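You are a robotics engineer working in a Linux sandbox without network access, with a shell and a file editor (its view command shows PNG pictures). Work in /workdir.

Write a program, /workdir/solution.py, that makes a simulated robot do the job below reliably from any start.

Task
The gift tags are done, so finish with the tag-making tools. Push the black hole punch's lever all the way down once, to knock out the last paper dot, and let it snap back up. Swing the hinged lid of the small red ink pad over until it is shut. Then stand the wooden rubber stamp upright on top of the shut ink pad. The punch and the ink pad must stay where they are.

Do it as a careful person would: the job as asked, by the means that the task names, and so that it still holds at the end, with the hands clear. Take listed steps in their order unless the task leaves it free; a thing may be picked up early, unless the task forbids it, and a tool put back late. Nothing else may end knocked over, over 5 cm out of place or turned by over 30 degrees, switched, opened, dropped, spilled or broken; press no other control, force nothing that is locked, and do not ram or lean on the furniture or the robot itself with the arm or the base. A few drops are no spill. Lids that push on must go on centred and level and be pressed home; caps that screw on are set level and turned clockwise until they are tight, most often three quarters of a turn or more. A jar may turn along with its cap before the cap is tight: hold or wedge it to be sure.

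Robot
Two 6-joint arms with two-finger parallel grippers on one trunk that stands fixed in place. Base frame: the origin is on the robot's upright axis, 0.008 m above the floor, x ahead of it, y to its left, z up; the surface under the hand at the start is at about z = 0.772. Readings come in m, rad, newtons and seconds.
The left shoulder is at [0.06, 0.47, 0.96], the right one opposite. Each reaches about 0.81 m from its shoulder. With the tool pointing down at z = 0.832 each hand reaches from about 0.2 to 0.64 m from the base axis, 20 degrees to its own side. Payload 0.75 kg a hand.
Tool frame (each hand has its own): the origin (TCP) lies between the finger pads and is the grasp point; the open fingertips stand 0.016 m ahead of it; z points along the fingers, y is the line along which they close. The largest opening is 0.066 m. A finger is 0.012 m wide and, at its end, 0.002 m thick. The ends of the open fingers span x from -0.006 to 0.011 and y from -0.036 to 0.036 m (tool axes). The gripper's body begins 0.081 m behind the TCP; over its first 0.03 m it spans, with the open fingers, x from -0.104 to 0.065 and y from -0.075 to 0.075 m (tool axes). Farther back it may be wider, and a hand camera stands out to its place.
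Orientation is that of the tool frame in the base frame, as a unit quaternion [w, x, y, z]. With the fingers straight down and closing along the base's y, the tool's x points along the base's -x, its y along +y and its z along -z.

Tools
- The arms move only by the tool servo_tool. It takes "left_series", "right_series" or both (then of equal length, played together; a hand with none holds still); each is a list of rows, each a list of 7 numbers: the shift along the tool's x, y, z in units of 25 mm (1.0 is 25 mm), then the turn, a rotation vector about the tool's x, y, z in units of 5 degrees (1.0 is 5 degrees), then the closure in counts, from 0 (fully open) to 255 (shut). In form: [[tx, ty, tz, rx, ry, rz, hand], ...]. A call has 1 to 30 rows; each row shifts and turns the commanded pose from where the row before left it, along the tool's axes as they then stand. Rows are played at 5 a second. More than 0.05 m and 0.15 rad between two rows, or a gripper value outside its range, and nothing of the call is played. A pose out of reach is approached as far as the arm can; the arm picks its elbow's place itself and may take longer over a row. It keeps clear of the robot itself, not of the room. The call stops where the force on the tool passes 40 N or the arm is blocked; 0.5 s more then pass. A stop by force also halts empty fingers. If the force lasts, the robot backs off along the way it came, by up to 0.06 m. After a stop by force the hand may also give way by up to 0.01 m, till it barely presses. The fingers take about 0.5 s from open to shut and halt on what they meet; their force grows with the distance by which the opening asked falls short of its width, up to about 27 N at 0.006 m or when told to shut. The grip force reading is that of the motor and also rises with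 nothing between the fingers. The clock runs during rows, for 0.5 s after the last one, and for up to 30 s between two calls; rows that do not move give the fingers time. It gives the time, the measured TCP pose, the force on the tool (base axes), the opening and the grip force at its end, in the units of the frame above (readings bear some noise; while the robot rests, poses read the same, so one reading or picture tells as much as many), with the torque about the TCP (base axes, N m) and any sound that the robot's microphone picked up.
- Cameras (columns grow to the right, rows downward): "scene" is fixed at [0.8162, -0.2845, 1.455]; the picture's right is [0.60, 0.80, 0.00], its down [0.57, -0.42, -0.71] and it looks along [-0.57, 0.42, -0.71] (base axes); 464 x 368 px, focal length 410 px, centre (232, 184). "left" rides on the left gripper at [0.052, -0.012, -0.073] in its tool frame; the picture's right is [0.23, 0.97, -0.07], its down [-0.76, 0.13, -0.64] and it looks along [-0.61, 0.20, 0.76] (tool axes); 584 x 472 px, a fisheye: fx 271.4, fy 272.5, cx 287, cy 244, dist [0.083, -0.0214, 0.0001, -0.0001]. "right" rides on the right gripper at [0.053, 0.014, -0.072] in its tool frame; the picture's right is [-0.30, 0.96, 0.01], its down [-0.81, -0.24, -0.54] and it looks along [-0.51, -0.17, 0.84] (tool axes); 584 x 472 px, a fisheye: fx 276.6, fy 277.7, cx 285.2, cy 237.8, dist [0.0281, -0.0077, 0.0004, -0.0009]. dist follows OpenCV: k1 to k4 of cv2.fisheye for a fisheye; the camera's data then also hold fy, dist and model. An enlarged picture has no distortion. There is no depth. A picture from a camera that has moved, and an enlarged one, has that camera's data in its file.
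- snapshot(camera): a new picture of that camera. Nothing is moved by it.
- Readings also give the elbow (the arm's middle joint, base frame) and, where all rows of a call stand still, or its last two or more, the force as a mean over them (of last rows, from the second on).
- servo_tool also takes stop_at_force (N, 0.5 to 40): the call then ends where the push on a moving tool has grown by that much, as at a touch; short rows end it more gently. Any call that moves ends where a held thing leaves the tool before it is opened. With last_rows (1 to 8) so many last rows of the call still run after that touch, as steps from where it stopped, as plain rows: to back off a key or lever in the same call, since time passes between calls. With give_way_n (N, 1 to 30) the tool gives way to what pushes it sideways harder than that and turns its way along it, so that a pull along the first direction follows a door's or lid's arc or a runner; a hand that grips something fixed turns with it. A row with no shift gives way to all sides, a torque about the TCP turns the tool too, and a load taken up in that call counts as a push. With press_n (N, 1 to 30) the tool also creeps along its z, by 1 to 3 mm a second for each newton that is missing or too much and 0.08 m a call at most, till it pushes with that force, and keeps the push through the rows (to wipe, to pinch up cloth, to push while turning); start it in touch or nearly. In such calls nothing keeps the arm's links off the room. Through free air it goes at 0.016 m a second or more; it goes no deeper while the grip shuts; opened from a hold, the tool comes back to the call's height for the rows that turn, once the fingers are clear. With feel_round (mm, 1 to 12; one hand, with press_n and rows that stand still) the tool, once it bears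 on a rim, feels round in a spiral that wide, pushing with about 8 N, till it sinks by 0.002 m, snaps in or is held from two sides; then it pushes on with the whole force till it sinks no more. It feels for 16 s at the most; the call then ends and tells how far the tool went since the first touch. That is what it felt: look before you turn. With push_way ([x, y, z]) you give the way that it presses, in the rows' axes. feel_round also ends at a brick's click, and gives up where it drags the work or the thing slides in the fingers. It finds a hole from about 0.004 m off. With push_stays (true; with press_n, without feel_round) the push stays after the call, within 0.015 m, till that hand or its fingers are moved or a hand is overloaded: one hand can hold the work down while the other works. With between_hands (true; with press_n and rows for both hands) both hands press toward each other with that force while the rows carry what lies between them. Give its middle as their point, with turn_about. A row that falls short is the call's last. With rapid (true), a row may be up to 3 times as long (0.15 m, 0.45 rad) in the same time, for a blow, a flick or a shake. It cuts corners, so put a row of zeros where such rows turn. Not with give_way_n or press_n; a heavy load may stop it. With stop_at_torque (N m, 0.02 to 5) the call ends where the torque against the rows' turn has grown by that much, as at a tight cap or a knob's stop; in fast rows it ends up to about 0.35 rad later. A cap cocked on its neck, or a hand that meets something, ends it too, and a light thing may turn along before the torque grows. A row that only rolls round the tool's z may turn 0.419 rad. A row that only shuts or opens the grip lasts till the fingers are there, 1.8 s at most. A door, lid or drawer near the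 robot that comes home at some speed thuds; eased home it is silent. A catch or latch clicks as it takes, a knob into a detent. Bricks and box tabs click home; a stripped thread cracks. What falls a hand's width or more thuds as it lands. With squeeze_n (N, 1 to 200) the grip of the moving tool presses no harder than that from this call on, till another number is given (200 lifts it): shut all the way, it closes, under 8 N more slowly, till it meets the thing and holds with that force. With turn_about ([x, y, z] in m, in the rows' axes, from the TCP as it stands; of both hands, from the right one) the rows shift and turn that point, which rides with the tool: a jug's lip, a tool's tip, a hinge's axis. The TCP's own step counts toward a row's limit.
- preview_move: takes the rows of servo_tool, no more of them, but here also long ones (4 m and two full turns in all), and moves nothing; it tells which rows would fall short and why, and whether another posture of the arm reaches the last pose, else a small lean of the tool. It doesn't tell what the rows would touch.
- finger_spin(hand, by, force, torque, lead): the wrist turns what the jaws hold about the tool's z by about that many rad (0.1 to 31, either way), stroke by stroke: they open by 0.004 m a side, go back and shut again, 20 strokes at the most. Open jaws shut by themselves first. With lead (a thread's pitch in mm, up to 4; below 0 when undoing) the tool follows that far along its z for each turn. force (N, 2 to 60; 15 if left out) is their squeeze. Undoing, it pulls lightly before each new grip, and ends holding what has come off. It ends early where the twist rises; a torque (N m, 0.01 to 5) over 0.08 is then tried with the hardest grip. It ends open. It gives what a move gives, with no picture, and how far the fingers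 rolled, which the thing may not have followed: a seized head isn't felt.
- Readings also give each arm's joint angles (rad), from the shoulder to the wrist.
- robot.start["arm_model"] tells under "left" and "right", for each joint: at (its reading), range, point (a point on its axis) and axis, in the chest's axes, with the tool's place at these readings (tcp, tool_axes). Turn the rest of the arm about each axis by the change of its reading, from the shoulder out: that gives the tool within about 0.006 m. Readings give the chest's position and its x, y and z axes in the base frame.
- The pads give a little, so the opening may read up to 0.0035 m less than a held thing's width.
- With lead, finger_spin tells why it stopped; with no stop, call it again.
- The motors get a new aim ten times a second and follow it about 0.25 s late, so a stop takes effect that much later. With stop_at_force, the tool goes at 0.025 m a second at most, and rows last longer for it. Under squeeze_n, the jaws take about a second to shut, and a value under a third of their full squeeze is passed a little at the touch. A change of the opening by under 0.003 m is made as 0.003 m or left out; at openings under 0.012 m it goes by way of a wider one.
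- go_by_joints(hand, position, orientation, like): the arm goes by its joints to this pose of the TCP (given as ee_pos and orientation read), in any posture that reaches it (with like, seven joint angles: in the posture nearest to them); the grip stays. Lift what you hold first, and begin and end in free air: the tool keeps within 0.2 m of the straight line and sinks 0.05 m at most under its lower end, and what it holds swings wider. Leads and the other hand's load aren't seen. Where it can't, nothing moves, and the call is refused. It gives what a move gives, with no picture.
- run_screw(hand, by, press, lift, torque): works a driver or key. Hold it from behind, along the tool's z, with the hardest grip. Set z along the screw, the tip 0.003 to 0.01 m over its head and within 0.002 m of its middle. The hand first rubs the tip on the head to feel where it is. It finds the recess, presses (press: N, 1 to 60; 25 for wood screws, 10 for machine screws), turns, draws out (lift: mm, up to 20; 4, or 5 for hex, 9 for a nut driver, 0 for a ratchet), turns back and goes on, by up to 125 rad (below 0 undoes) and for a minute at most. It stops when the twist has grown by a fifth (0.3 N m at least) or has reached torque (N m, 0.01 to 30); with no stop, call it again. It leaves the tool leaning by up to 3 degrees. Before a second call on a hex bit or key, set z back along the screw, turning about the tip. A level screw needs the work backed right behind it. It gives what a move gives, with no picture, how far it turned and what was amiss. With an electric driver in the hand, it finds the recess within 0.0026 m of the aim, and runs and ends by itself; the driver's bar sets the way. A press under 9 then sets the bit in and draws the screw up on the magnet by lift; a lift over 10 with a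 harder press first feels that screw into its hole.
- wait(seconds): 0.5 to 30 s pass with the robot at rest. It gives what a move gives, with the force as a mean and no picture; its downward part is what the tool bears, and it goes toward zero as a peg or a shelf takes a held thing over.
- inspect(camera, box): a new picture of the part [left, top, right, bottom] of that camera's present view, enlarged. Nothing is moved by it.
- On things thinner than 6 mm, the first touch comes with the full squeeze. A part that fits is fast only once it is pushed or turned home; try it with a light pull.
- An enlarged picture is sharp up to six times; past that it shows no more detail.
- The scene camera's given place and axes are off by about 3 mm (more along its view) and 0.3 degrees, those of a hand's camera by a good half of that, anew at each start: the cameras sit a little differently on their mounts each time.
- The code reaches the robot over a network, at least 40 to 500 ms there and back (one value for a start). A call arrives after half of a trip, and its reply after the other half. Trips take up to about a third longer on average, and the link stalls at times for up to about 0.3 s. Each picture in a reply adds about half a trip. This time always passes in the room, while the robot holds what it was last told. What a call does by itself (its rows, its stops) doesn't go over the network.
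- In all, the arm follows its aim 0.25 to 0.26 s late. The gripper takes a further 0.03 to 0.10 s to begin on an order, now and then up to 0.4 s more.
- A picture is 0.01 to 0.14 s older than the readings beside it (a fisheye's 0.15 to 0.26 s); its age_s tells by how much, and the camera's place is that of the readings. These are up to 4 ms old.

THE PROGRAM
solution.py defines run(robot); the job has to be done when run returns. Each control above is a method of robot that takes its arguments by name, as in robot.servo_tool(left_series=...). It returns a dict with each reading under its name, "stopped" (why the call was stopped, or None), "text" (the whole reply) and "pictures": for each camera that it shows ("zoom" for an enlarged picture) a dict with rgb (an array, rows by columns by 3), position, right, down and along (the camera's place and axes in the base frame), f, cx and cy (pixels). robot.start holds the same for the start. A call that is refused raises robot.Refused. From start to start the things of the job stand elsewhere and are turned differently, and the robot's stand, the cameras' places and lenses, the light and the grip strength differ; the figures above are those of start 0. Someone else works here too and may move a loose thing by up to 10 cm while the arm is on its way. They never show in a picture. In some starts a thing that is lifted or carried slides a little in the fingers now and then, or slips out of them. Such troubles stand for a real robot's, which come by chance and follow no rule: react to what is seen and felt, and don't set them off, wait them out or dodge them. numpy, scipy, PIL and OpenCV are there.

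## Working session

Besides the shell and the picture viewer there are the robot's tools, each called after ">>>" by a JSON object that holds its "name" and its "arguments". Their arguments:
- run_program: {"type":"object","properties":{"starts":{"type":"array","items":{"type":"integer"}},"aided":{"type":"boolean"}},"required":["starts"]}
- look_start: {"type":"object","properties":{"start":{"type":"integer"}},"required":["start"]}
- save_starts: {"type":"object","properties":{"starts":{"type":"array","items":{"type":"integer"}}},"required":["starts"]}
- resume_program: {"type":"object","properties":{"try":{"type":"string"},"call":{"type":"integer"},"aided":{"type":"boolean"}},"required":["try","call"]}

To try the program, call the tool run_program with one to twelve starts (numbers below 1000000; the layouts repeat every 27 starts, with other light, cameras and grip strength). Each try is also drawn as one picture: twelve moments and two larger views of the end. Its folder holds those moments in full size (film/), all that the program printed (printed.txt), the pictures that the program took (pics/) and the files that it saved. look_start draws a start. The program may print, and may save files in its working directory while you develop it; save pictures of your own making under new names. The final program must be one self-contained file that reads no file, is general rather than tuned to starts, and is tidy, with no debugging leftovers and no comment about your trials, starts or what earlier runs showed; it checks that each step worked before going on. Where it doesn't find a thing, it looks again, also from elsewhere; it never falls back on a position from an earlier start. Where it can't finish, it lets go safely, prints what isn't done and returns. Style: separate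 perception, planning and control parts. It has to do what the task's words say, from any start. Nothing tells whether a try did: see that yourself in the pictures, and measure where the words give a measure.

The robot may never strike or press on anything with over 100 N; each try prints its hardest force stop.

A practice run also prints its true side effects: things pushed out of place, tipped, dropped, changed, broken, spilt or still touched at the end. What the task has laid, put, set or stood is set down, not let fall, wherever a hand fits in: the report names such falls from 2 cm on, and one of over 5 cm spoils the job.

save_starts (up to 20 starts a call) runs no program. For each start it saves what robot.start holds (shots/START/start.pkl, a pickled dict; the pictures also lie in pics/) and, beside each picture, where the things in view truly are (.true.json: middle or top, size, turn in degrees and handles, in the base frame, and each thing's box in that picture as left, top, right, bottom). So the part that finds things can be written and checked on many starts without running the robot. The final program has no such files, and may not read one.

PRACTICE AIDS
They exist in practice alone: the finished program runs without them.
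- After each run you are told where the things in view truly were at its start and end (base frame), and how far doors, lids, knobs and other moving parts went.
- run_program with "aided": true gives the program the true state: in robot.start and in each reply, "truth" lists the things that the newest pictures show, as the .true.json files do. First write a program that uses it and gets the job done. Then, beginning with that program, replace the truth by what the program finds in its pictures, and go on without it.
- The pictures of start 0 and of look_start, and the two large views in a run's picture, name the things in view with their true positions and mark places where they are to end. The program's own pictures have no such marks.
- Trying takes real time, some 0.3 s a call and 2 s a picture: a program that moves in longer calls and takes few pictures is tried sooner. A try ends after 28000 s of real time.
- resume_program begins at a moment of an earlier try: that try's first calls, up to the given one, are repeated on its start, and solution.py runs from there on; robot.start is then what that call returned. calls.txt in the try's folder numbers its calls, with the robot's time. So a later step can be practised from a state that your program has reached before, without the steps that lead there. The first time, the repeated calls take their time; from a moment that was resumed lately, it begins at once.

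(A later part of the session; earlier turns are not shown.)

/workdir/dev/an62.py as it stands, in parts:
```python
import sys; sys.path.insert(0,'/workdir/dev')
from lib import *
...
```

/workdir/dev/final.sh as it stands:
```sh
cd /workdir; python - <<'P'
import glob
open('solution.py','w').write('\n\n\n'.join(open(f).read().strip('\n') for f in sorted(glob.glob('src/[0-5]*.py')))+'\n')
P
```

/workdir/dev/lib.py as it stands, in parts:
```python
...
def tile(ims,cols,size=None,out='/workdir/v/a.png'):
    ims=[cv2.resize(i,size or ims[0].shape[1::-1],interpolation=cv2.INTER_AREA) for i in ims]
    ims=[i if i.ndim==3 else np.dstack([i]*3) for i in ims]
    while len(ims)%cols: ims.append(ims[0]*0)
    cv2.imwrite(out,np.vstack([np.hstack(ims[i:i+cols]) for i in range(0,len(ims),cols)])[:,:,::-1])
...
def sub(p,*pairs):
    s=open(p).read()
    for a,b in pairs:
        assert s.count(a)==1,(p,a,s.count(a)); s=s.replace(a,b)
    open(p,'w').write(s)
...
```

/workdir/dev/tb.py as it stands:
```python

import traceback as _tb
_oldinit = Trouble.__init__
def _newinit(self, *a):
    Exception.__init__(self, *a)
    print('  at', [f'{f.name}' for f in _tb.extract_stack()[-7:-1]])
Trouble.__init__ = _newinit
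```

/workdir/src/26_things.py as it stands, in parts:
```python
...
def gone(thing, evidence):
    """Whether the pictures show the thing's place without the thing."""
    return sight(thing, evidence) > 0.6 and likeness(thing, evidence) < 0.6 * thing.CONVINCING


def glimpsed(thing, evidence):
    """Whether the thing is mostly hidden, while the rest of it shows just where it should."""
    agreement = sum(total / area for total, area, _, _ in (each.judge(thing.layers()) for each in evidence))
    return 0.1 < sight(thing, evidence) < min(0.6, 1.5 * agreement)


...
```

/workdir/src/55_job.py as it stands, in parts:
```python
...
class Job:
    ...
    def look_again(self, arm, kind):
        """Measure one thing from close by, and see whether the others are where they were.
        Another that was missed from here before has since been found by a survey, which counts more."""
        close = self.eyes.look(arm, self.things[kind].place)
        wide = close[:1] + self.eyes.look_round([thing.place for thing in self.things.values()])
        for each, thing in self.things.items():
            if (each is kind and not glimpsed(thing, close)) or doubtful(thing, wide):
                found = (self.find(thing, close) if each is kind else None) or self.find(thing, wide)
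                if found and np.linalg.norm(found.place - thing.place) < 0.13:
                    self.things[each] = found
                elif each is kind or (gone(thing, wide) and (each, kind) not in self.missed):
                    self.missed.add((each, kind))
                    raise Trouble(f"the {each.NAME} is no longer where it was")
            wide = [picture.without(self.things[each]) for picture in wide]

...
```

>>> {"name": "run_program", "arguments": {"starts": [5410], "aided": true}}

```text
start 5410: the program ran to its end; ended at 551 s after 260 calls; force stops 0; side effects: none; picture: runs/070_start5410/film.png
truly, at the start (base frame, m): hole punch lever middle [0.404, 0.245, 0.836], turned to -0.0 degrees (shut 0.0, open 16.0); ink pad lid middle [0.339, 0.155, 0.792], turned to -0.0 degrees (shut 0.0, open 180.0); rubber stamp middle [0.315, -0.158, 0.82], turned -63.0 degrees; red ink pad middle [0.387, 0.125, 0.789], turned 58.0 degrees; hole punch middle [0.41, 0.253, 0.799], turned -38.0 degrees; fox card middle [0.54, -0.024, 0.782], turned -24.0 degrees; paper hat cutout middle [0.553, 0.017, 0.782], turned 77.0 degrees; greeting card middle [0.559, 0.267, 0.782], turned -90.0 degrees; frosted paper sprig middle [0.581, -0.054, 0.782], turned 46.0 degrees; plywood sledge shape middle [0.586, 0.037, 0.784], turned 71.0 degrees; paper poinsettia middle [0.589, 0.04, 0.782], turned 64.0 degrees; foam tape roll middle [0.573, 0.104, 0.786], turned -89.0 degrees; paper baubles cutout middle [0.603, 0.003, 0.783], turned -130.0 degrees; patterned paper sheet middle [0.568, 0.45, 0.782], its own corners [[0.506, 0.518, 0.782], [0.5, 0.388, 0.782], [0.629, 0.381, 0.782], [0.636, 0.511, 0.782]], 100% lying open; paper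 deer cutout middle [0.604, -0.072, 0.782], turned 24.0 degrees; paper poinsettia middle [0.606, 0.056, 0.782], turned -14.0 degrees
truly, at the end (base frame, m): hole punch lever middle [0.404, 0.245, 0.836], turned to -0.0 degrees (shut 0.0, open 16.0); ink pad lid middle [0.388, 0.126, 0.797], turned to 180.0 degrees (shut 0.0, open 180.0); rubber stamp middle [0.388, 0.126, 0.838], turned -124.0 degrees; red ink pad middle [0.389, 0.126, 0.789], turned 57.0 degrees; hole punch middle [0.41, 0.253, 0.799], turned -38.0 degrees; patterned paper sheet middle [0.568, 0.45, 0.782], its own corners [[0.506, 0.518, 0.782], [0.5, 0.388, 0.782], [0.629, 0.381, 0.782], [0.636, 0.511, 0.782]], 100% lying open; greeting card middle [0.559, 0.267, 0.782], turned -90.0 degrees; clear wrapper middle [0.57, -0.384, 0.787], its own corners [[0.536, -0.38, 0.782], [0.544, -0.404, 0.782], [0.602, -0.38, 0.782], [0.598, -0.366, 0.782]], 72% lying open
truly, parts that move: hole punch lever turns from 0 (shut) to 16 (open) degrees: -0 at the start, -0 to 16 on the way, -0 at the end; ink pad lid turns from 0 (shut) to 180 (open) degrees: -0 at the start, -0 to 180 on the way, 180 at the end
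  at ['persevere', 'new', 'shut_lid', 'new', 'approach', 'look_again']
Trouble: the ink pad is no longer where it was.
  at ['persevere', 'new', 'shut_lid', 'new', 'approach', 'look_again']
Trouble: the ink pad is no longer where it was.
  at ['persevere', 'new', 'shut_lid', 'new', 'approach', 'look_again']
Trouble: the ink pad is no longer where it was.
Done: the punch was pressed once, and the stamp stands on the shut ink pad.
```

```bash
cd /workdir && python - <<'E'
import sys; sys.path.insert(0,'/workdir/dev')
from lib import *
sub('/workdir/src/26_things.py',("min(0.6, 1.5 * agreement)","min(0.6, agreement / 0.42)"))
sub('/workdir/src/55_job.py',
('''        """Measure one thing from close by, and see whether the others are where they were.
        Another that was missed from here before has since been found by a survey, which counts more."""
''','''        """Measure one thing from close by, and see whether the others are where they were. One that
        was missed before has since been found by a survey, which counts more than a poor view from here."""
'''),
('''                if found and np.linalg.norm(found.place - thing.place) < 0.13:
''','''                signs = [gone(thing, wide), (each, kind) not in self.missed]
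                if found and np.linalg.norm(found.place - thing.place) < 0.13:
'''),
("elif each is kind or (gone(thing, wide) and (each, kind) not in self.missed):","elif any(signs) if each is kind else all(signs):"))
E
bash dev/mk.sh dev/dbg.py dev/tb.py
```

```text
(no output)
```

>>> {"name": "run_program", "arguments": {"starts": [5410], "aided": true}}

```text
start 5410: the program ran to its end; ended at 318 s after 164 calls; force stops 0; side effects: none; picture: runs/071_start5410/film.png
truly, at the start (base frame, m): hole punch lever middle [0.404, 0.245, 0.836], turned to -0.0 degrees (shut 0.0, open 16.0); ink pad lid middle [0.339, 0.155, 0.792], turned to -0.0 degrees (shut 0.0, open 180.0); rubber stamp middle [0.315, -0.158, 0.82], turned -63.0 degrees; red ink pad middle [0.387, 0.125, 0.789], turned 58.0 degrees; hole punch middle [0.41, 0.253, 0.799], turned -38.0 degrees; fox card middle [0.54, -0.024, 0.782], turned -24.0 degrees; paper hat cutout middle [0.553, 0.017, 0.782], turned 77.0 degrees; greeting card middle [0.559, 0.267, 0.782], turned -90.0 degrees; frosted paper sprig middle [0.581, -0.054, 0.782], turned 46.0 degrees; plywood sledge shape middle [0.586, 0.037, 0.784], turned 71.0 degrees; paper poinsettia middle [0.589, 0.04, 0.782], turned 64.0 degrees; foam tape roll middle [0.573, 0.104, 0.786], turned -89.0 degrees; paper baubles cutout middle [0.603, 0.003, 0.783], turned -130.0 degrees; patterned paper sheet middle [0.568, 0.45, 0.782], its own corners [[0.506, 0.518, 0.782], [0.5, 0.388, 0.782], [0.629, 0.381, 0.782], [0.636, 0.511, 0.782]], 100% lying open; paper deer cutout middle [0.604, -0.072, 0.782], turned 24.0 degrees; paper poinsettia middle [0.606, 0.056, 0.782], turned -14.0 degrees
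truly, at the end (base frame, m): hole punch lever middle [0.404, 0.245, 0.836], turned to -0.0 degrees (shut 0.0, open 16.0); ink pad lid middle [0.388, 0.125, 0.797], turned to 180.0 degrees (shut 0.0, open 180.0); rubber stamp middle [0.389, 0.125, 0.838], turned -123.0 degrees; red ink pad middle [0.39, 0.124, 0.789], turned 57.0 degrees; hole punch middle [0.41, 0.253, 0.799], turned -38.0 degrees; patterned paper sheet middle [0.568, 0.45, 0.782], its own corners [[0.506, 0.518, 0.782], [0.5, 0.388, 0.782], [0.629, 0.381, 0.782], [0.636, 0.511, 0.782]], 100% lying open; greeting card middle [0.559, 0.267, 0.782], turned -90.0 degrees; clear wrapper middle [0.57, -0.384, 0.787], its own corners [[0.536, -0.38, 0.782], [0.544, -0.404, 0.782], [0.602, -0.38, 0.782], [0.598, -0.366, 0.782]], 72% lying open
truly, parts that move: hole punch lever turns from 0 (shut) to 16 (open) degrees: -0 at the start, -0 to 16 on the way, -0 at the end; ink pad lid turns from 0 (shut) to 180 (open) degrees: -0 at the start, -0 to 180 on the way, 180 at the end
Done: the punch was pressed once, and the stamp stands on the shut ink pad.
```

```bash
cd /workdir && bash dev/final.sh && awk 'length>120' solution.py | wc -l && python -m py_compile solution.py && grep -nE "truth|pickle|open\(|note\(" solution.py; cp solution.py /tmp/solution_9c.py; cp -r src /tmp/src_ctx9c; sed -n 1,30p solution.py
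```

```text
0
"""Press the hole punch, shut the ink pad, and stand the rubber stamp on it.

The scene camera gives a map of the table's grain. Every picture of a hand camera
is matched against that map, which tells where the hand truly is. The things are
found by fitting simple solids to the pictures, moves are planned in joint space
round those solids, and each step is checked by camera before the next one.
"""
import itertools
from copy import copy
from dataclasses import dataclass, replace
from functools import lru_cache, partial

import cv2
import numpy as np
from scipy.optimize import least_squares
from scipy.spatial import ConvexHull
from scipy.spatial.transform import Rotation

# ======================================================================================
# Geometry
# ======================================================================================

SIDES = {"left": 1.0, "right": -1.0}
UP = np.array([0.0, 0.0, 1.0])
FINGERS_DOWN = np.diag([-1.0, 1.0, -1.0])


class Trouble(Exception):
    """A step cannot go on the way it was planned."""
```

>>> {"name": "run_program", "arguments": {"starts": [8121,8122,8123,8124,8125,8126,8127,8128,8129,8130,8131,8132]}}

```text
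start 8121: the program ran to its end; ended at 354 s after 173 calls; force stops 1, the hardest at 44 N; side effects: none; picture: runs/072_start8121/film.png
truly, at the start (base frame, m): hole punch lever middle [0.459, 0.167, 0.835], turned to -0.0 degrees (shut 0.0, open 16.0); ink pad lid middle [0.29, -0.072, 0.791], turned to -0.0 degrees (shut 0.0, open 180.0); rubber stamp middle [0.333, -0.186, 0.82], turned 153.0 degrees; red ink pad middle [0.345, -0.064, 0.789], turned 99.0 degrees; fox card middle [0.579, -0.126, 0.781], turned -49.0 degrees; hole punch middle [0.468, 0.165, 0.799], turned -103.0 degrees; paper hat cutout middle [0.594, -0.057, 0.782], turned 72.0 degrees; frosted paper sprig middle [0.625, -0.132, 0.781], turned 45.0 degrees; paper deer cutout middle [0.648, -0.151, 0.782], turned 23.0 degrees; paper baubles cutout middle [0.649, -0.076, 0.782], turned -131.0 degrees; plywood sledge shape middle [0.634, -0.041, 0.783], turned 69.0 degrees; paper poinsettia middle [0.637, -0.038, 0.781], turned 62.0 degrees; paper poinsettia middle [0.654, -0.023, 0.781], turned -15.0 degrees; foam tape roll middle [0.623, 0.027, 0.785], turned -91.0 degrees; paper poinsettia middle [0.668, -0.044, 0.781], turned -2.0 degrees; paper leaf sprig middle [0.709, -0.141, 0.781], turned -69.0 degrees
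truly, at the end (base frame, m): hole punch lever middle [0.459, 0.167, 0.835], turned to -0.0 degrees (shut 0.0, open 16.0); ink pad lid middle [0.345, -0.061, 0.796], turned to 180.0 degrees (shut 0.0, open 180.0); rubber stamp middle [0.347, -0.06, 0.837], turned 100.0 degrees; red ink pad middle [0.347, -0.061, 0.789], turned 100.0 degrees; hole punch middle [0.469, 0.165, 0.799], turned -103.0 degrees; clear wrapper middle [0.604, -0.461, 0.786], its own corners [[0.57, -0.456, 0.781], [0.577, -0.481, 0.781], [0.637, -0.458, 0.781], [0.633, -0.444, 0.781]], 72% lying open; paste spatula middle [0.691, -0.54, 0.788], turned -147.0 degrees; fine paintbrush middle [0.667, -0.483, 0.784], turned 22.0 degrees
truly, parts that move: hole punch lever turns from 0 (shut) to 16 (open) degrees: -0 at the start, -0 to 16 on the way, -0 at the end; ink pad lid turns from 0 (shut) to 180 (open) degrees: -0 at the start, -0 to 180 on the way, 180 at the end
Done: the punch was pressed once, and the stamp stands on the shut ink pad.

start 8122: the program ran to its end; ended at 397 s after 165 calls; force stops 0; side effects: none; picture: runs/072_start8122/film.png
truly, at the start (base frame, m): hole punch lever middle [0.437, 0.126, 0.839], turned to -0.0 degrees (shut 0.0, open 16.0); ink pad lid middle [0.435, -0.119, 0.792], turned to -0.0 degrees (shut 0.0, open 180.0); rubber stamp middle [0.446, -0.221, 0.821], turned -129.0 degrees; red ink pad middle [0.449, -0.064, 0.79], turned 165.0 degrees; hole punch middle [0.446, 0.122, 0.8], turned -115.0 degrees; greeting card middle [0.591, 0.171, 0.782], turned -86.0 degrees; foam tape roll middle [0.599, -0.012, 0.786], turned -92.0 degrees; paper hat cutout middle [0.563, -0.09, 0.783], turned 69.0 degrees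; plywood sledge shape middle [0.609, -0.08, 0.784], turned 67.0 degrees; paper poinsettia middle [0.612, -0.077, 0.782], turned 60.0 degrees; fox card middle [0.554, -0.151, 0.782], turned -100.0 degrees; paper poinsettia middle [0.629, -0.062, 0.782], turned -17.0 degrees; paper baubles cutout middle [0.623, -0.115, 0.783], turned -133.0 degrees; paper poinsettia middle [0.643, -0.084, 0.782], turned -4.0 degrees; paper snowball cutout middle [0.642, -0.104, 0.782], turned 9.0 degrees; frosted paper sprig middle [0.598, -0.171, 0.782], turned 43.0 degrees
truly, at the end (base frame, m): hole punch lever middle [0.437, 0.126, 0.839], turned to -0.0 degrees (shut 0.0, open 16.0); ink pad lid middle [0.449, -0.06, 0.797], turned to 180.0 degrees (shut 0.0, open 180.0); rubber stamp middle [0.447, -0.06, 0.838], turned 160.0 degrees; red ink pad middle [0.449, -0.059, 0.79], turned 160.0 degrees; hole punch middle [0.447, 0.122, 0.8], turned -115.0 degrees; fox card middle [0.554, -0.151, 0.782], turned -100.0 degrees; greeting card middle [0.591, 0.171, 0.782], turned -86.0 degrees; patterned paper sheet middle [0.614, 0.333, 0.782], its own corners [[0.556, 0.405, 0.782], [0.542, 0.275, 0.782], [0.671, 0.261, 0.782], [0.685, 0.391, 0.782]], 100% lying open; clear wrapper middle [0.568, -0.499, 0.787], its own corners [[0.534, -0.494, 0.782], [0.541, -0.518, 0.782], [0.601, -0.497, 0.782], [0.597, -0.483, 0.782]], 72% lying open
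truly, parts that move: hole punch lever turns from 0 (shut) to 16 (open) degrees: -0 at the start, -0 to 16 on the way, -0 at the end; ink pad lid turns from 0 (shut) to 180 (open) degrees: -0 at the start, -0 to 180 on the way, 180 at the end
Done: the punch was pressed once, and the stamp stands on the shut ink pad.

start 8123: the program ran to its end; ended at 367 s after 167 calls; force stops 0; side effects: none; picture: runs/072_start8123/film.png
truly, at the start (base frame, m): hole punch lever middle [0.489, 0.214, 0.841], turned to -0.0 degrees (shut 0.0, open 16.0); ink pad lid middle [0.403, 0.01, 0.796], turned to -0.0 degrees (shut 0.0, open 180.0); rubber stamp middle [0.576, -0.151, 0.824], turned 165.0 degrees; red ink pad middle [0.45, 0.042, 0.793], turned 124.0 degrees; hole punch middle [0.497, 0.219, 0.803], turned -59.0 degrees; fox card middle [0.606, -0.09, 0.786], turned -91.0 degrees; paper hat cutout middle [0.613, -0.025, 0.786], turned 92.0 degrees; frosted paper sprig middle [0.64, -0.101, 0.785], turned 41.0 degrees; paper deer cutout middle [0.661, -0.121, 0.786], turned 19.0 degrees; plywood sledge shape middle [0.654, -0.011, 0.788], turned 65.0 degrees; paper baubles cutout middle [0.667, -0.047, 0.787], turned -135.0 degrees; paper poinsettia middle [0.658, -0.008, 0.785], turned 58.0 degrees; foam tape roll middle [0.648, 0.057, 0.79], turned -95.0 degrees; paper snowball cutout middle [0.686, -0.036, 0.786], turned 7.0 degrees; paper leaf middle [0.694, -0.065, 0.786], turned -88.0 degrees; paper poinsettia middle [0.676, 0.006, 0.786], turned -19.0 degrees
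truly, at the end (base frame, m): hole punch lever middle [0.489, 0.214, 0.841], turned to -0.0 degrees (shut 0.0, open 16.0); ink pad lid middle [0.452, 0.043, 0.8], turned to 180.0 degrees (shut 0.0, open 180.0); rubber stamp middle [0.454, 0.043, 0.841], turned 125.0 degrees; red ink pad middle [0.453, 0.044, 0.793], turned 123.0 degrees; hole punch middle [0.498, 0.219, 0.803], turned -59.0 degrees; clear wrapper middle [0.596, -0.428, 0.79], its own corners [[0.562, -0.421, 0.785], [0.568, -0.446, 0.785], [0.629, -0.428, 0.785], [0.626, -0.413, 0.786]], 72% lying open
truly, parts that move: hole punch lever turns from 0 (shut) to 16 (open) degrees: -0 at the start, -0 to 16 on the way, -0 at the end; ink pad lid turns from 0 (shut) to 180 (open) degrees: -0 at the start, -0 to 180 on the way, 180 at the end
Done: the punch was pressed once, and the stamp stands on the shut ink pad.

start 8124: the program ran to its end; ended at 328 s after 163 calls; force stops 0; side effects: none; picture: runs/072_start8124/film.png
truly, at the start (base frame, m): hole punch lever middle [0.458, 0.152, 0.831], turned to -0.0 degrees (shut 0.0, open 16.0); ink pad lid middle [0.452, 0.039, 0.787], turned to -0.0 degrees (shut 0.0, open 180.0); rubber stamp middle [0.406, -0.189, 0.816], turned 105.0 degrees; red ink pad middle [0.396, 0.045, 0.785], turned -97.0 degrees; hole punch middle [0.465, 0.145, 0.794], turned -133.0 degrees; fox card middle [0.571, -0.138, 0.777], turned -68.0 degrees; paper hat cutout middle [0.591, -0.102, 0.778], turned 127.0 degrees
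truly, at the end (base frame, m): hole punch lever middle [0.458, 0.152, 0.831], turned to -0.0 degrees (shut 0.0, open 16.0); ink pad lid middle [0.399, 0.051, 0.792], turned to 180.0 degrees (shut 0.0, open 180.0); rubber stamp middle [0.398, 0.05, 0.833], turned 78.0 degrees; red ink pad middle [0.397, 0.052, 0.785], turned -102.0 degrees; hole punch middle [0.465, 0.145, 0.794], turned -133.0 degrees; fox card middle [0.571, -0.138, 0.777], turned -68.0 degrees
truly, parts that move: hole punch lever turns from 0 (shut) to 16 (open) degrees: -0 at the start, -0 to 16 on the way, -0 at the end; ink pad lid turns from 0 (shut) to 180 (open) degrees: -0 at the start, -0 to 180 on the way, 180 at the end
Done: the punch was pressed once, and the stamp stands on the shut ink pad.

start 8125: the program ran to its end; ended at 344 s after 167 calls; force stops 0; side effects: none; picture: runs/072_start8125/film.png
truly, at the start (base frame, m): hole punch lever middle [0.454, 0.08, 0.835], turned to -0.0 degrees (shut 0.0, open 16.0); ink pad lid middle [0.472, -0.089, 0.79], turned to -0.0 degrees (shut 0.0, open 180.0); rubber stamp middle [0.436, -0.237, 0.818], turned 136.0 degrees; red ink pad middle [0.444, -0.04, 0.787], turned -151.0 degrees; hole punch middle [0.464, 0.08, 0.798], turned -89.0 degrees; greeting card middle [0.619, 0.09, 0.779], turned -31.0 degrees; foam tape roll middle [0.621, -0.073, 0.784], turned -92.0 degrees; patterned paper sheet middle [0.633, 0.272, 0.78], its own corners [[0.575, 0.344, 0.78], [0.562, 0.214, 0.779], [0.691, 0.201, 0.779], [0.704, 0.33, 0.779]], 100% lying open; paper hat cutout middle [0.586, -0.162, 0.78], turned 134.0 degrees; paper poinsettia middle [0.634, -0.138, 0.779], turned 61.0 degrees; plywood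 sledge shape middle [0.631, -0.14, 0.782], turned 68.0 degrees; paper poinsettia middle [0.651, -0.123, 0.78], turned -16.0 degrees
truly, at the end (base frame, m): hole punch lever middle [0.454, 0.08, 0.835], turned to -0.0 degrees (shut 0.0, open 16.0); ink pad lid middle [0.445, -0.037, 0.794], turned to 180.0 degrees (shut 0.0, open 180.0); rubber stamp middle [0.442, -0.035, 0.835], turned -150.0 degrees; red ink pad middle [0.444, -0.036, 0.787], turned -151.0 degrees; hole punch middle [0.464, 0.08, 0.798], turned -89.0 degrees; fox card middle [0.572, -0.278, 0.78], turned -65.0 degrees
truly, parts that move: hole punch lever turns from 0 (shut) to 16 (open) degrees: -0 at the start, -0 to 16 on the way, -0 at the end; ink pad lid turns from 0 (shut) to 180 (open) degrees: -0 at the start, -0 to 180 on the way, 180 at the end
Done: the punch was pressed once, and the stamp stands on the shut ink pad.

start 8126: the program ran to its end; ended at 409 s after 199 calls; force stops 0; side effects: none; picture: runs/072_start8126/film.png
truly, at the start (base frame, m): hole punch lever middle [0.484, 0.134, 0.842], turned to -0.0 degrees (shut 0.0, open 16.0); ink pad lid middle [0.533, 0.026, 0.797], turned to -0.0 degrees (shut 0.0, open 180.0); rubber stamp middle [0.469, -0.225, 0.825], turned 145.0 degrees; red ink pad middle [0.532, -0.03, 0.794], turned -1.0 degrees; hole punch middle [0.494, 0.132, 0.805], turned -102.0 degrees; greeting card middle [0.635, 0.138, 0.787], turned -89.0 degrees; foam tape roll middle [0.632, -0.037, 0.791], turned -96.0 degrees; paper hat cutout middle [0.593, -0.12, 0.787], turned 103.0 degrees; fox card middle [0.573, -0.177, 0.787], turned -34.0 degrees; plywood sledge shape middle [0.637, -0.105, 0.789],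 turned 64.0 degrees; paper poinsettia middle [0.64, -0.102, 0.787], turned 56.0 degrees; paper poinsettia middle [0.659, -0.089, 0.787], turned -21.0 degrees; frosted paper sprig middle [0.62, -0.195, 0.787], turned 39.0 degrees; paper baubles cutout middle [0.649, -0.142, 0.788], turned -136.0 degrees
truly, at the end (base frame, m): hole punch lever middle [0.484, 0.134, 0.842], turned to -0.0 degrees (shut 0.0, open 16.0); ink pad lid middle [0.537, -0.027, 0.802], turned to 180.0 degrees (shut 0.0, open 180.0); rubber stamp middle [0.538, -0.029, 0.843], turned 179.0 degrees; red ink pad middle [0.537, -0.029, 0.794], turned -1.0 degrees; hole punch middle [0.494, 0.132, 0.805], turned -102.0 degrees; fox card middle [0.573, -0.177, 0.787], turned -34.0 degrees
truly, parts that move: hole punch lever turns from 0 (shut) to 16 (open) degrees: -0 at the start, -0 to 16 on the way, -0 at the end; ink pad lid turns from 0 (shut) to 180 (open) degrees: -0 at the start, -0 to 180 on the way, 180 at the end
Trouble: there is no free way for the arm.
Done: the punch was pressed once, and the stamp stands on the shut ink pad.

start 8127: the program ran to its end; ended at 365 s after 164 calls; force stops 0; side effects: none; picture: runs/072_start8127/film.png
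truly, at the start (base frame, m): hole punch lever middle [0.469, 0.212, 0.826], turned to -0.0 degrees (shut 0.0, open 16.0); ink pad lid middle [0.375, 0.037, 0.783], turned to -0.0 degrees (shut 0.0, open 180.0); rubber stamp middle [0.566, -0.07, 0.811], turned 119.0 degrees; red ink pad middle [0.423, 0.008, 0.78], turned 58.0 degrees; fox card middle [0.625, -0.077, 0.773], turned -68.0 degrees; paper hat cutout middle [0.614, 0.007, 0.773], turned 100.0 degrees; frosted paper sprig middle [0.654, -0.069, 0.772], turned 47.0 degrees
truly, at the end (base frame, m): hole punch lever middle [0.469, 0.212, 0.826], turned to -0.0 degrees (shut 0.0, open 16.0); ink pad lid middle [0.423, 0.009, 0.787], turned to 180.0 degrees (shut 0.0, open 180.0); rubber stamp middle [0.426, 0.008, 0.828], turned 61.0 degrees; red ink pad middle [0.424, 0.009, 0.78], turned 61.0 degrees; hole punch middle [0.478, 0.216, 0.79], turned -63.0 degrees
truly, parts that move: hole punch lever turns from 0 (shut) to 16 (open) degrees: -0 at the start, -0 to 16 on the way, -0 at the end; ink pad lid turns from 0 (shut) to 180 (open) degrees: -0 at the start, -0 to 180 on the way, 180 at the end
Done: the punch was pressed once, and the stamp stands on the shut ink pad.

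start 8128: the program ran to its end; ended at 332 s after 168 calls; force stops 0; side effects: none; picture: runs/072_start8128/film.png
truly, at the start (base frame, m): hole punch lever middle [0.425, 0.182, 0.84], turned to -0.0 degrees (shut 0.0, open 16.0); ink pad lid middle [0.417, -0.065, 0.793], turned to -0.0 degrees (shut 0.0, open 180.0); rubber stamp middle [0.345, -0.027, 0.821], turned 75.0 degrees; red ink pad middle [0.441, -0.116, 0.79], turned 26.0 degrees; hole punch middle [0.43, 0.191, 0.801], turned -32.0 degrees; greeting card middle [0.573, 0.228, 0.783], turned -89.0 degrees; foam tape roll middle [0.596, 0.065, 0.787], turned -89.0 degrees; fox card middle [0.556, -0.071, 0.783], turned -78.0 degrees; paper hat cutout middle [0.578, -0.026, 0.783], turned 61.0 degrees; frosted paper sprig middle [0.603, -0.094, 0.783], turned 46.0 degrees; paper deer cutout middle [0.626, -0.112, 0.783], turned 24.0 degrees; paper poinsettia middle [0.628, 0.017, 0.783], turned -14.0 degrees; clear wrapper middle [0.591, -0.423, 0.788], its own corners [[0.557, -0.42, 0.783], [0.565, -0.444, 0.783], [0.624, -0.42, 0.783], [0.619, -0.405, 0.783]], 72% lying open; Christmas frame middle [0.709, -0.271, 0.797], turned -85.0 degrees; paper leaf sprig middle [0.687, -0.101, 0.783], turned -68.0 degrees; snow flake jar lid middle [0.705, -0.088, 0.789], turned -147.0 degrees
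truly, at the end (base frame, m): hole punch lever middle [0.425, 0.182, 0.84], turned to -0.0 degrees (shut 0.0, open 16.0); ink pad lid middle [0.443, -0.115, 0.798], turned to 180.0 degrees (shut 0.0, open 180.0); rubber stamp middle [0.442, -0.116, 0.839], turned 27.0 degrees; red ink pad middle [0.444, -0.117, 0.79], turned 27.0 degrees; hole punch middle [0.43, 0.191, 0.801], turned -32.0 degrees; greeting card middle [0.573, 0.228, 0.783], turned -89.0 degrees; clear wrapper middle [0.591, -0.423, 0.788], its own corners [[0.557, -0.42, 0.783], [0.565, -0.444, 0.783], [0.624, -0.42, 0.783], [0.619, -0.405, 0.783]], 72% lying open; patterned paper sheet middle [0.591, 0.41, 0.783], its own corners [[0.53, 0.479, 0.783], [0.523, 0.349, 0.783], [0.652, 0.342, 0.783], [0.659, 0.472, 0.783]], 100% lying open
truly, parts that move: hole punch lever turns from 0 (shut) to 16 (open) degrees: -0 at the start, -0 to 16 on the way, -0 at the end; ink pad lid turns from 0 (shut) to 180 (open) degrees: -0 at the start, -0 to 180 on the way, 180 at the end
Done: the punch was pressed once, and the stamp stands on the shut ink pad.

start 8129: the program ran to its end; ended at 377 s after 162 calls; force stops 0; side effects: none; picture: runs/072_start8129/film.png
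truly, at the start (base frame, m): hole punch lever middle [0.503, 0.187, 0.829], turned to -0.0 degrees (shut 0.0, open 16.0); ink pad lid middle [0.284, 0.037, 0.784], turned to -0.0 degrees (shut 0.0, open 180.0); rubber stamp middle [0.57, -0.218, 0.813], turned -174.0 degrees; red ink pad middle [0.332, 0.008, 0.782], turned 59.0 degrees; fox card middle [0.582, -0.157, 0.774], turned 152.0 degrees; paper hat cutout middle [0.613, -0.037, 0.775], turned 82.0 degrees; frosted paper sprig middle [0.645, -0.121, 0.774], turned 41.0 degrees; hole punch middle [0.512, 0.189, 0.792], turned -79.0 degrees; paper deer cutout middle [0.666, -0.141, 0.775], turned 19.0 degrees; plywood sledge shape middle [0.659, -0.03, 0.776], turned 65.0 degrees; paper baubles cutout middle [0.672, -0.066, 0.775], turned -135.0 degrees; paper poinsettia middle [0.662, -0.027, 0.774], turned 58.0 degrees; foam tape roll middle [0.653, 0.038, 0.779], turned -95.0 degrees; paper leaf middle [0.696, -0.099, 0.775], turned -40.0 degrees; paper snowball cutout middle [0.691, -0.056, 0.774], turned 7.0 degrees; paper poinsettia middle [0.68, -0.013, 0.775], turned -19.0 degrees
truly, at the end (base frame, m): hole punch lever middle [0.503, 0.187, 0.829], turned to -0.0 degrees (shut 0.0, open 16.0); ink pad lid middle [0.334, 0.009, 0.789], turned to 180.0 degrees (shut 0.0, open 180.0); rubber stamp middle [0.334, 0.006, 0.83], turned -123.0 degrees; red ink pad middle [0.335, 0.008, 0.782], turned 58.0 degrees; hole punch middle [0.512, 0.189, 0.792], turned -79.0 degrees; fox card middle [0.582, -0.157, 0.774], turned 152.0 degrees
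truly, parts that move: hole punch lever turns from 0 (shut) to 16 (open) degrees: -0 at the start, -0 to 16 on the way, -0 at the end; ink pad lid turns from 0 (shut) to 180 (open) degrees: -0 at the start, -0 to 180 on the way, 180 at the end
Done: the punch was pressed once, and the stamp stands on the shut ink pad.

start 8130: the program ran to its end; ended at 346 s after 165 calls; force stops 0; side effects: none; picture: runs/072_start8130/film.png
truly, at the start (base frame, m): hole punch lever middle [0.507, 0.183, 0.846], turned to -0.0 degrees (shut 0.0, open 16.0); ink pad lid middle [0.458, 0.106, 0.799], turned to -0.0 degrees (shut 0.0, open 180.0); rubber stamp middle [0.458, -0.244, 0.827], turned -143.0 degrees; red ink pad middle [0.434, 0.055, 0.796], turned -25.0 degrees; hole punch middle [0.517, 0.18, 0.807], turned -105.0 degrees; fox card middle [0.559, -0.131, 0.789], turned -179.0 degrees
truly, at the end (base frame, m): hole punch lever middle [0.507, 0.183, 0.846], turned to -0.0 degrees (shut 0.0, open 16.0); ink pad lid middle [0.437, 0.054, 0.803], turned to 180.0 degrees (shut 0.0, open 180.0); rubber stamp middle [0.437, 0.053, 0.845], turned 159.0 degrees; red ink pad middle [0.436, 0.053, 0.796], turned -23.0 degrees; hole punch middle [0.517, 0.18, 0.807], turned -105.0 degrees; fox card middle [0.559, -0.131, 0.789], turned -179.0 degrees; clear wrapper middle [0.598, -0.453, 0.794], its own corners [[0.564, -0.446, 0.788], [0.569, -0.471, 0.788], [0.631, -0.454, 0.788], [0.628, -0.439, 0.789]], 72% lying open
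truly, parts that move: hole punch lever turns from 0 (shut) to 16 (open) degrees: -0 at the start, -0 to 16 on the way, -0 at the end; ink pad lid turns from 0 (shut) to 180 (open) degrees: -0 at the start, -0 to 180 on the way, 180 at the end
Done: the punch was pressed once, and the stamp stands on the shut ink pad.

start 8131: the program ran to its end; ended at 365 s after 155 calls; force stops 0; side effects: none; picture: runs/072_start8131/film.png
truly, at the start (base frame, m): hole punch lever middle [0.435, 0.173, 0.843], turned to -0.0 degrees (shut 0.0, open 16.0); ink pad lid middle [0.414, 0.057, 0.799], turned to -0.0 degrees (shut 0.0, open 180.0); rubber stamp middle [0.414, -0.281, 0.827], turned -38.0 degrees; red ink pad middle [0.386, 0.009, 0.796], turned -30.0 degrees; hole punch middle [0.444, 0.167, 0.806], turned -123.0 degrees; fox card middle [0.56, -0.141, 0.789], turned -22.0 degrees; paper hat cutout middle [0.572, -0.067, 0.789], turned 91.0 degrees; frosted paper sprig middle [0.604, -0.139, 0.788], turned 42.0 degrees; paper deer cutout middle [0.626, -0.159, 0.789], turned 20.0 degrees; plywood sledge shape middle [0.616, -0.048, 0.79], turned 66.0 degrees; paper baubles cutout middle [0.629, -0.084, 0.789], turned -134.0 degrees; paper poinsettia middle [0.619, -0.046, 0.788], turned 59.0 degrees; foam tape roll middle [0.607, 0.019, 0.793], turned -93.0 degrees; paper leaf middle [0.654, -0.116, 0.789], turned -39.0 degrees; paper snowball cutout middle [0.649, -0.073, 0.788], turned 8.0 degrees; paper poinsettia middle [0.637, -0.031, 0.789], turned -18.0 degrees
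truly, at the end (base frame, m): hole punch lever middle [0.436, 0.173, 0.843], turned to -0.0 degrees (shut 0.0, open 16.0); ink pad lid middle [0.392, 0.009, 0.803], turned to 180.0 degrees (shut 0.0, open 180.0); rubber stamp middle [0.392, 0.009, 0.844], turned -36.0 degrees; red ink pad middle [0.391, 0.008, 0.796], turned -37.0 degrees; hole punch middle [0.444, 0.167, 0.806], turned -123.0 degrees; fox card middle [0.56, -0.141, 0.789], turned -22.0 degrees; clear wrapper middle [0.568, -0.467, 0.793], its own corners [[0.534, -0.461, 0.788], [0.541, -0.486, 0.788], [0.601, -0.466, 0.788], [0.597, -0.451, 0.788]], 72% lying open; greeting card middle [0.605, 0.181, 0.788], turned -110.0 degrees
truly, parts that move: hole punch lever turns from 0 (shut) to 16 (open) degrees: -0 at the start, -0 to 16 on the way, -0 at the end; ink pad lid turns from 0 (shut) to 180 (open) degrees: -0 at the start, -0 to 180 on the way, 180 at the end
Done: the punch was pressed once, and the stamp stands on the shut ink pad.

start 8132: the program ran to its end; ended at 377 s after 165 calls; force stops 0; side effects: none; picture: runs/072_start8132/film.png
truly, at the start (base frame, m): hole punch lever middle [0.43, 0.212, 0.831], turned to -0.0 degrees (shut 0.0, open 16.0); ink pad lid middle [0.402, 0.104, 0.786], turned to -0.0 degrees (shut 0.0, open 180.0); rubber stamp middle [0.456, -0.187, 0.814], turned -178.0 degrees; red ink pad middle [0.35, 0.083, 0.783], turned -69.0 degrees; fox card middle [0.557, -0.043, 0.776], turned 90.0 degrees; hole punch middle [0.44, 0.216, 0.793], turned -70.0 degrees; paper hat cutout middle [0.574, -0.003, 0.776], turned 114.0 degrees; frosted paper sprig middle [0.611, -0.07, 0.775], turned 48.0 degrees; plywood sledge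 shape middle [0.615, 0.022, 0.778], turned 72.0 degrees; paper poinsettia middle [0.617, 0.025, 0.775], turned 65.0 degrees; paper baubles cutout middle [0.631, -0.012, 0.777], turned -128.0 degrees; paper deer cutout middle [0.635, -0.087, 0.776], turned 26.0 degrees; foam tape roll middle [0.6, 0.089, 0.78], turned -88.0 degrees; paper poinsettia middle [0.634, 0.041, 0.776], turned -12.0 degrees; paper snowball cutout middle [0.649, 0.0, 0.776], turned 14.0 degrees; paper leaf middle [0.659, -0.042, 0.776], turned -33.0 degrees
truly, at the end (base frame, m): hole punch lever middle [0.43, 0.213, 0.831], turned to -0.0 degrees (shut 0.0, open 16.0); ink pad lid middle [0.35, 0.08, 0.79], turned to 180.0 degrees (shut 0.0, open 180.0); rubber stamp middle [0.348, 0.08, 0.832], turned 111.0 degrees; red ink pad middle [0.349, 0.08, 0.783], turned -69.0 degrees; hole punch middle [0.44, 0.216, 0.793], turned -71.0 degrees; greeting card middle [0.577, 0.26, 0.775], turned -90.0 degrees; patterned paper sheet middle [0.588, 0.434, 0.776], its own corners [[0.525, 0.501, 0.776], [0.521, 0.371, 0.775], [0.651, 0.367, 0.775], [0.655, 0.497, 0.775]], 100% lying open; clear wrapper middle [0.606, -0.399, 0.781], its own corners [[0.572, -0.396, 0.775], [0.58, -0.42, 0.775], [0.639, -0.395, 0.775], [0.634, -0.381, 0.776]], 72% lying open
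truly, parts that move: hole punch lever turns from 0 (shut) to 16 (open) degrees: -0 at the start, -0 to 16 on the way, -0 at the end; ink pad lid turns from 0 (shut) to 180 (open) degrees: -0 at the start, -0 to 180 on the way, 180 at the end
Done: the punch was pressed once, and the stamp stands on the shut ink pad.
```

```bash
cd /workdir && cmp solution.py /tmp/solution_9c.py && echo same; grep -n "except Stopped" solution.py; ls runs/072_start8121 runs/072_start8121/film; grep -v -E "servo_tool$|inspect$|snapshot$" runs/072_start8121/calls.txt; python - <<'E'
import sys; sys.path.insert(0,'/workdir/dev')
from lib import *
ims=[]
for s in range(8121,8133):
    im=cv2.resize(cv2.imread(sorted(glob.glob(f'/workdir/runs/072_start{s}/pics/*_zoom.png'))[-1])[:,:,::-1],(320,260))
    ims.append(cv2.putText(im,str(s),(5,22),0,0.7,(255,255,0),2))
tile(ims,4)
E
```

```text
same
1872:        except Stopped:
runs/072_start8121:
calls.txt
film
film.png
pics
printed.txt
solution.py

runs/072_start8121/film:
00_0s.png
01_19s.png
02_42s.png
03_76s.png
04_93s.png
05_122s.png
06_148s.png
07_190s.png
08_227s.png
09_255s.png
10_311s.png
11_354s.png
1 0.8 s go_by_joints
3 5.0 s go_by_joints
53 111.2 s go_by_joints
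55 115.7 s go_by_joints
```

View /workdir/v/a.png

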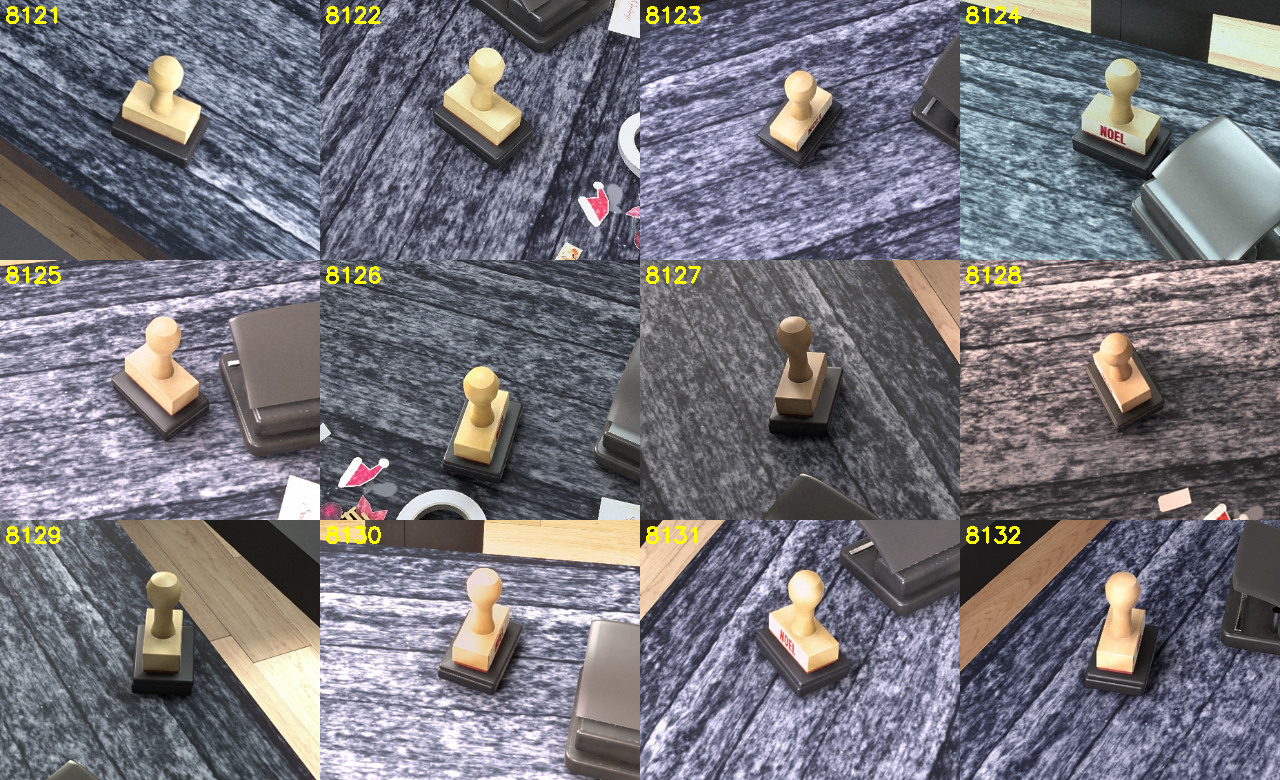

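View /workdir/runs/072_start8121/film.png

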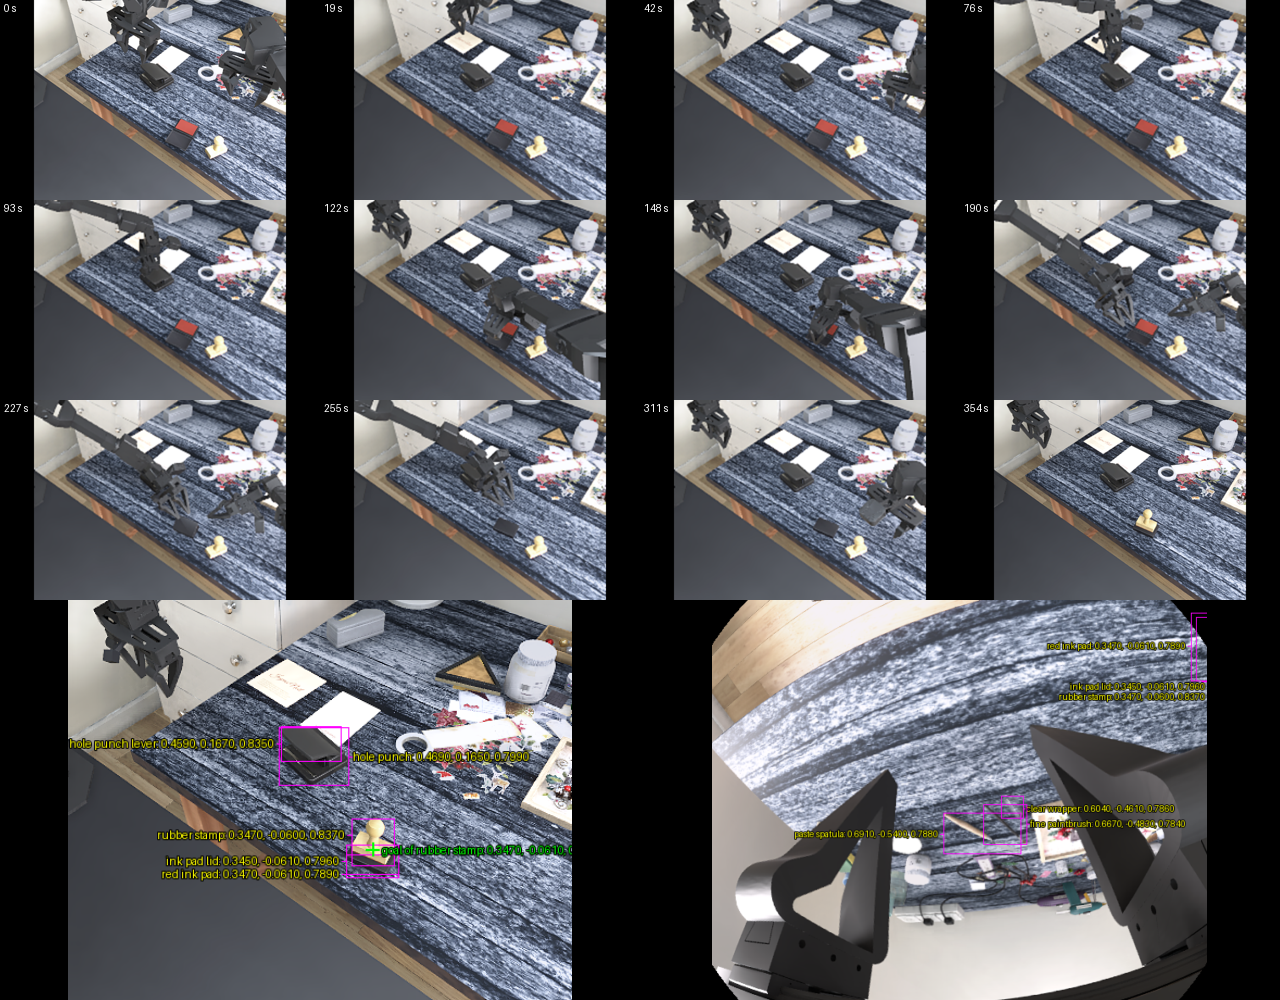

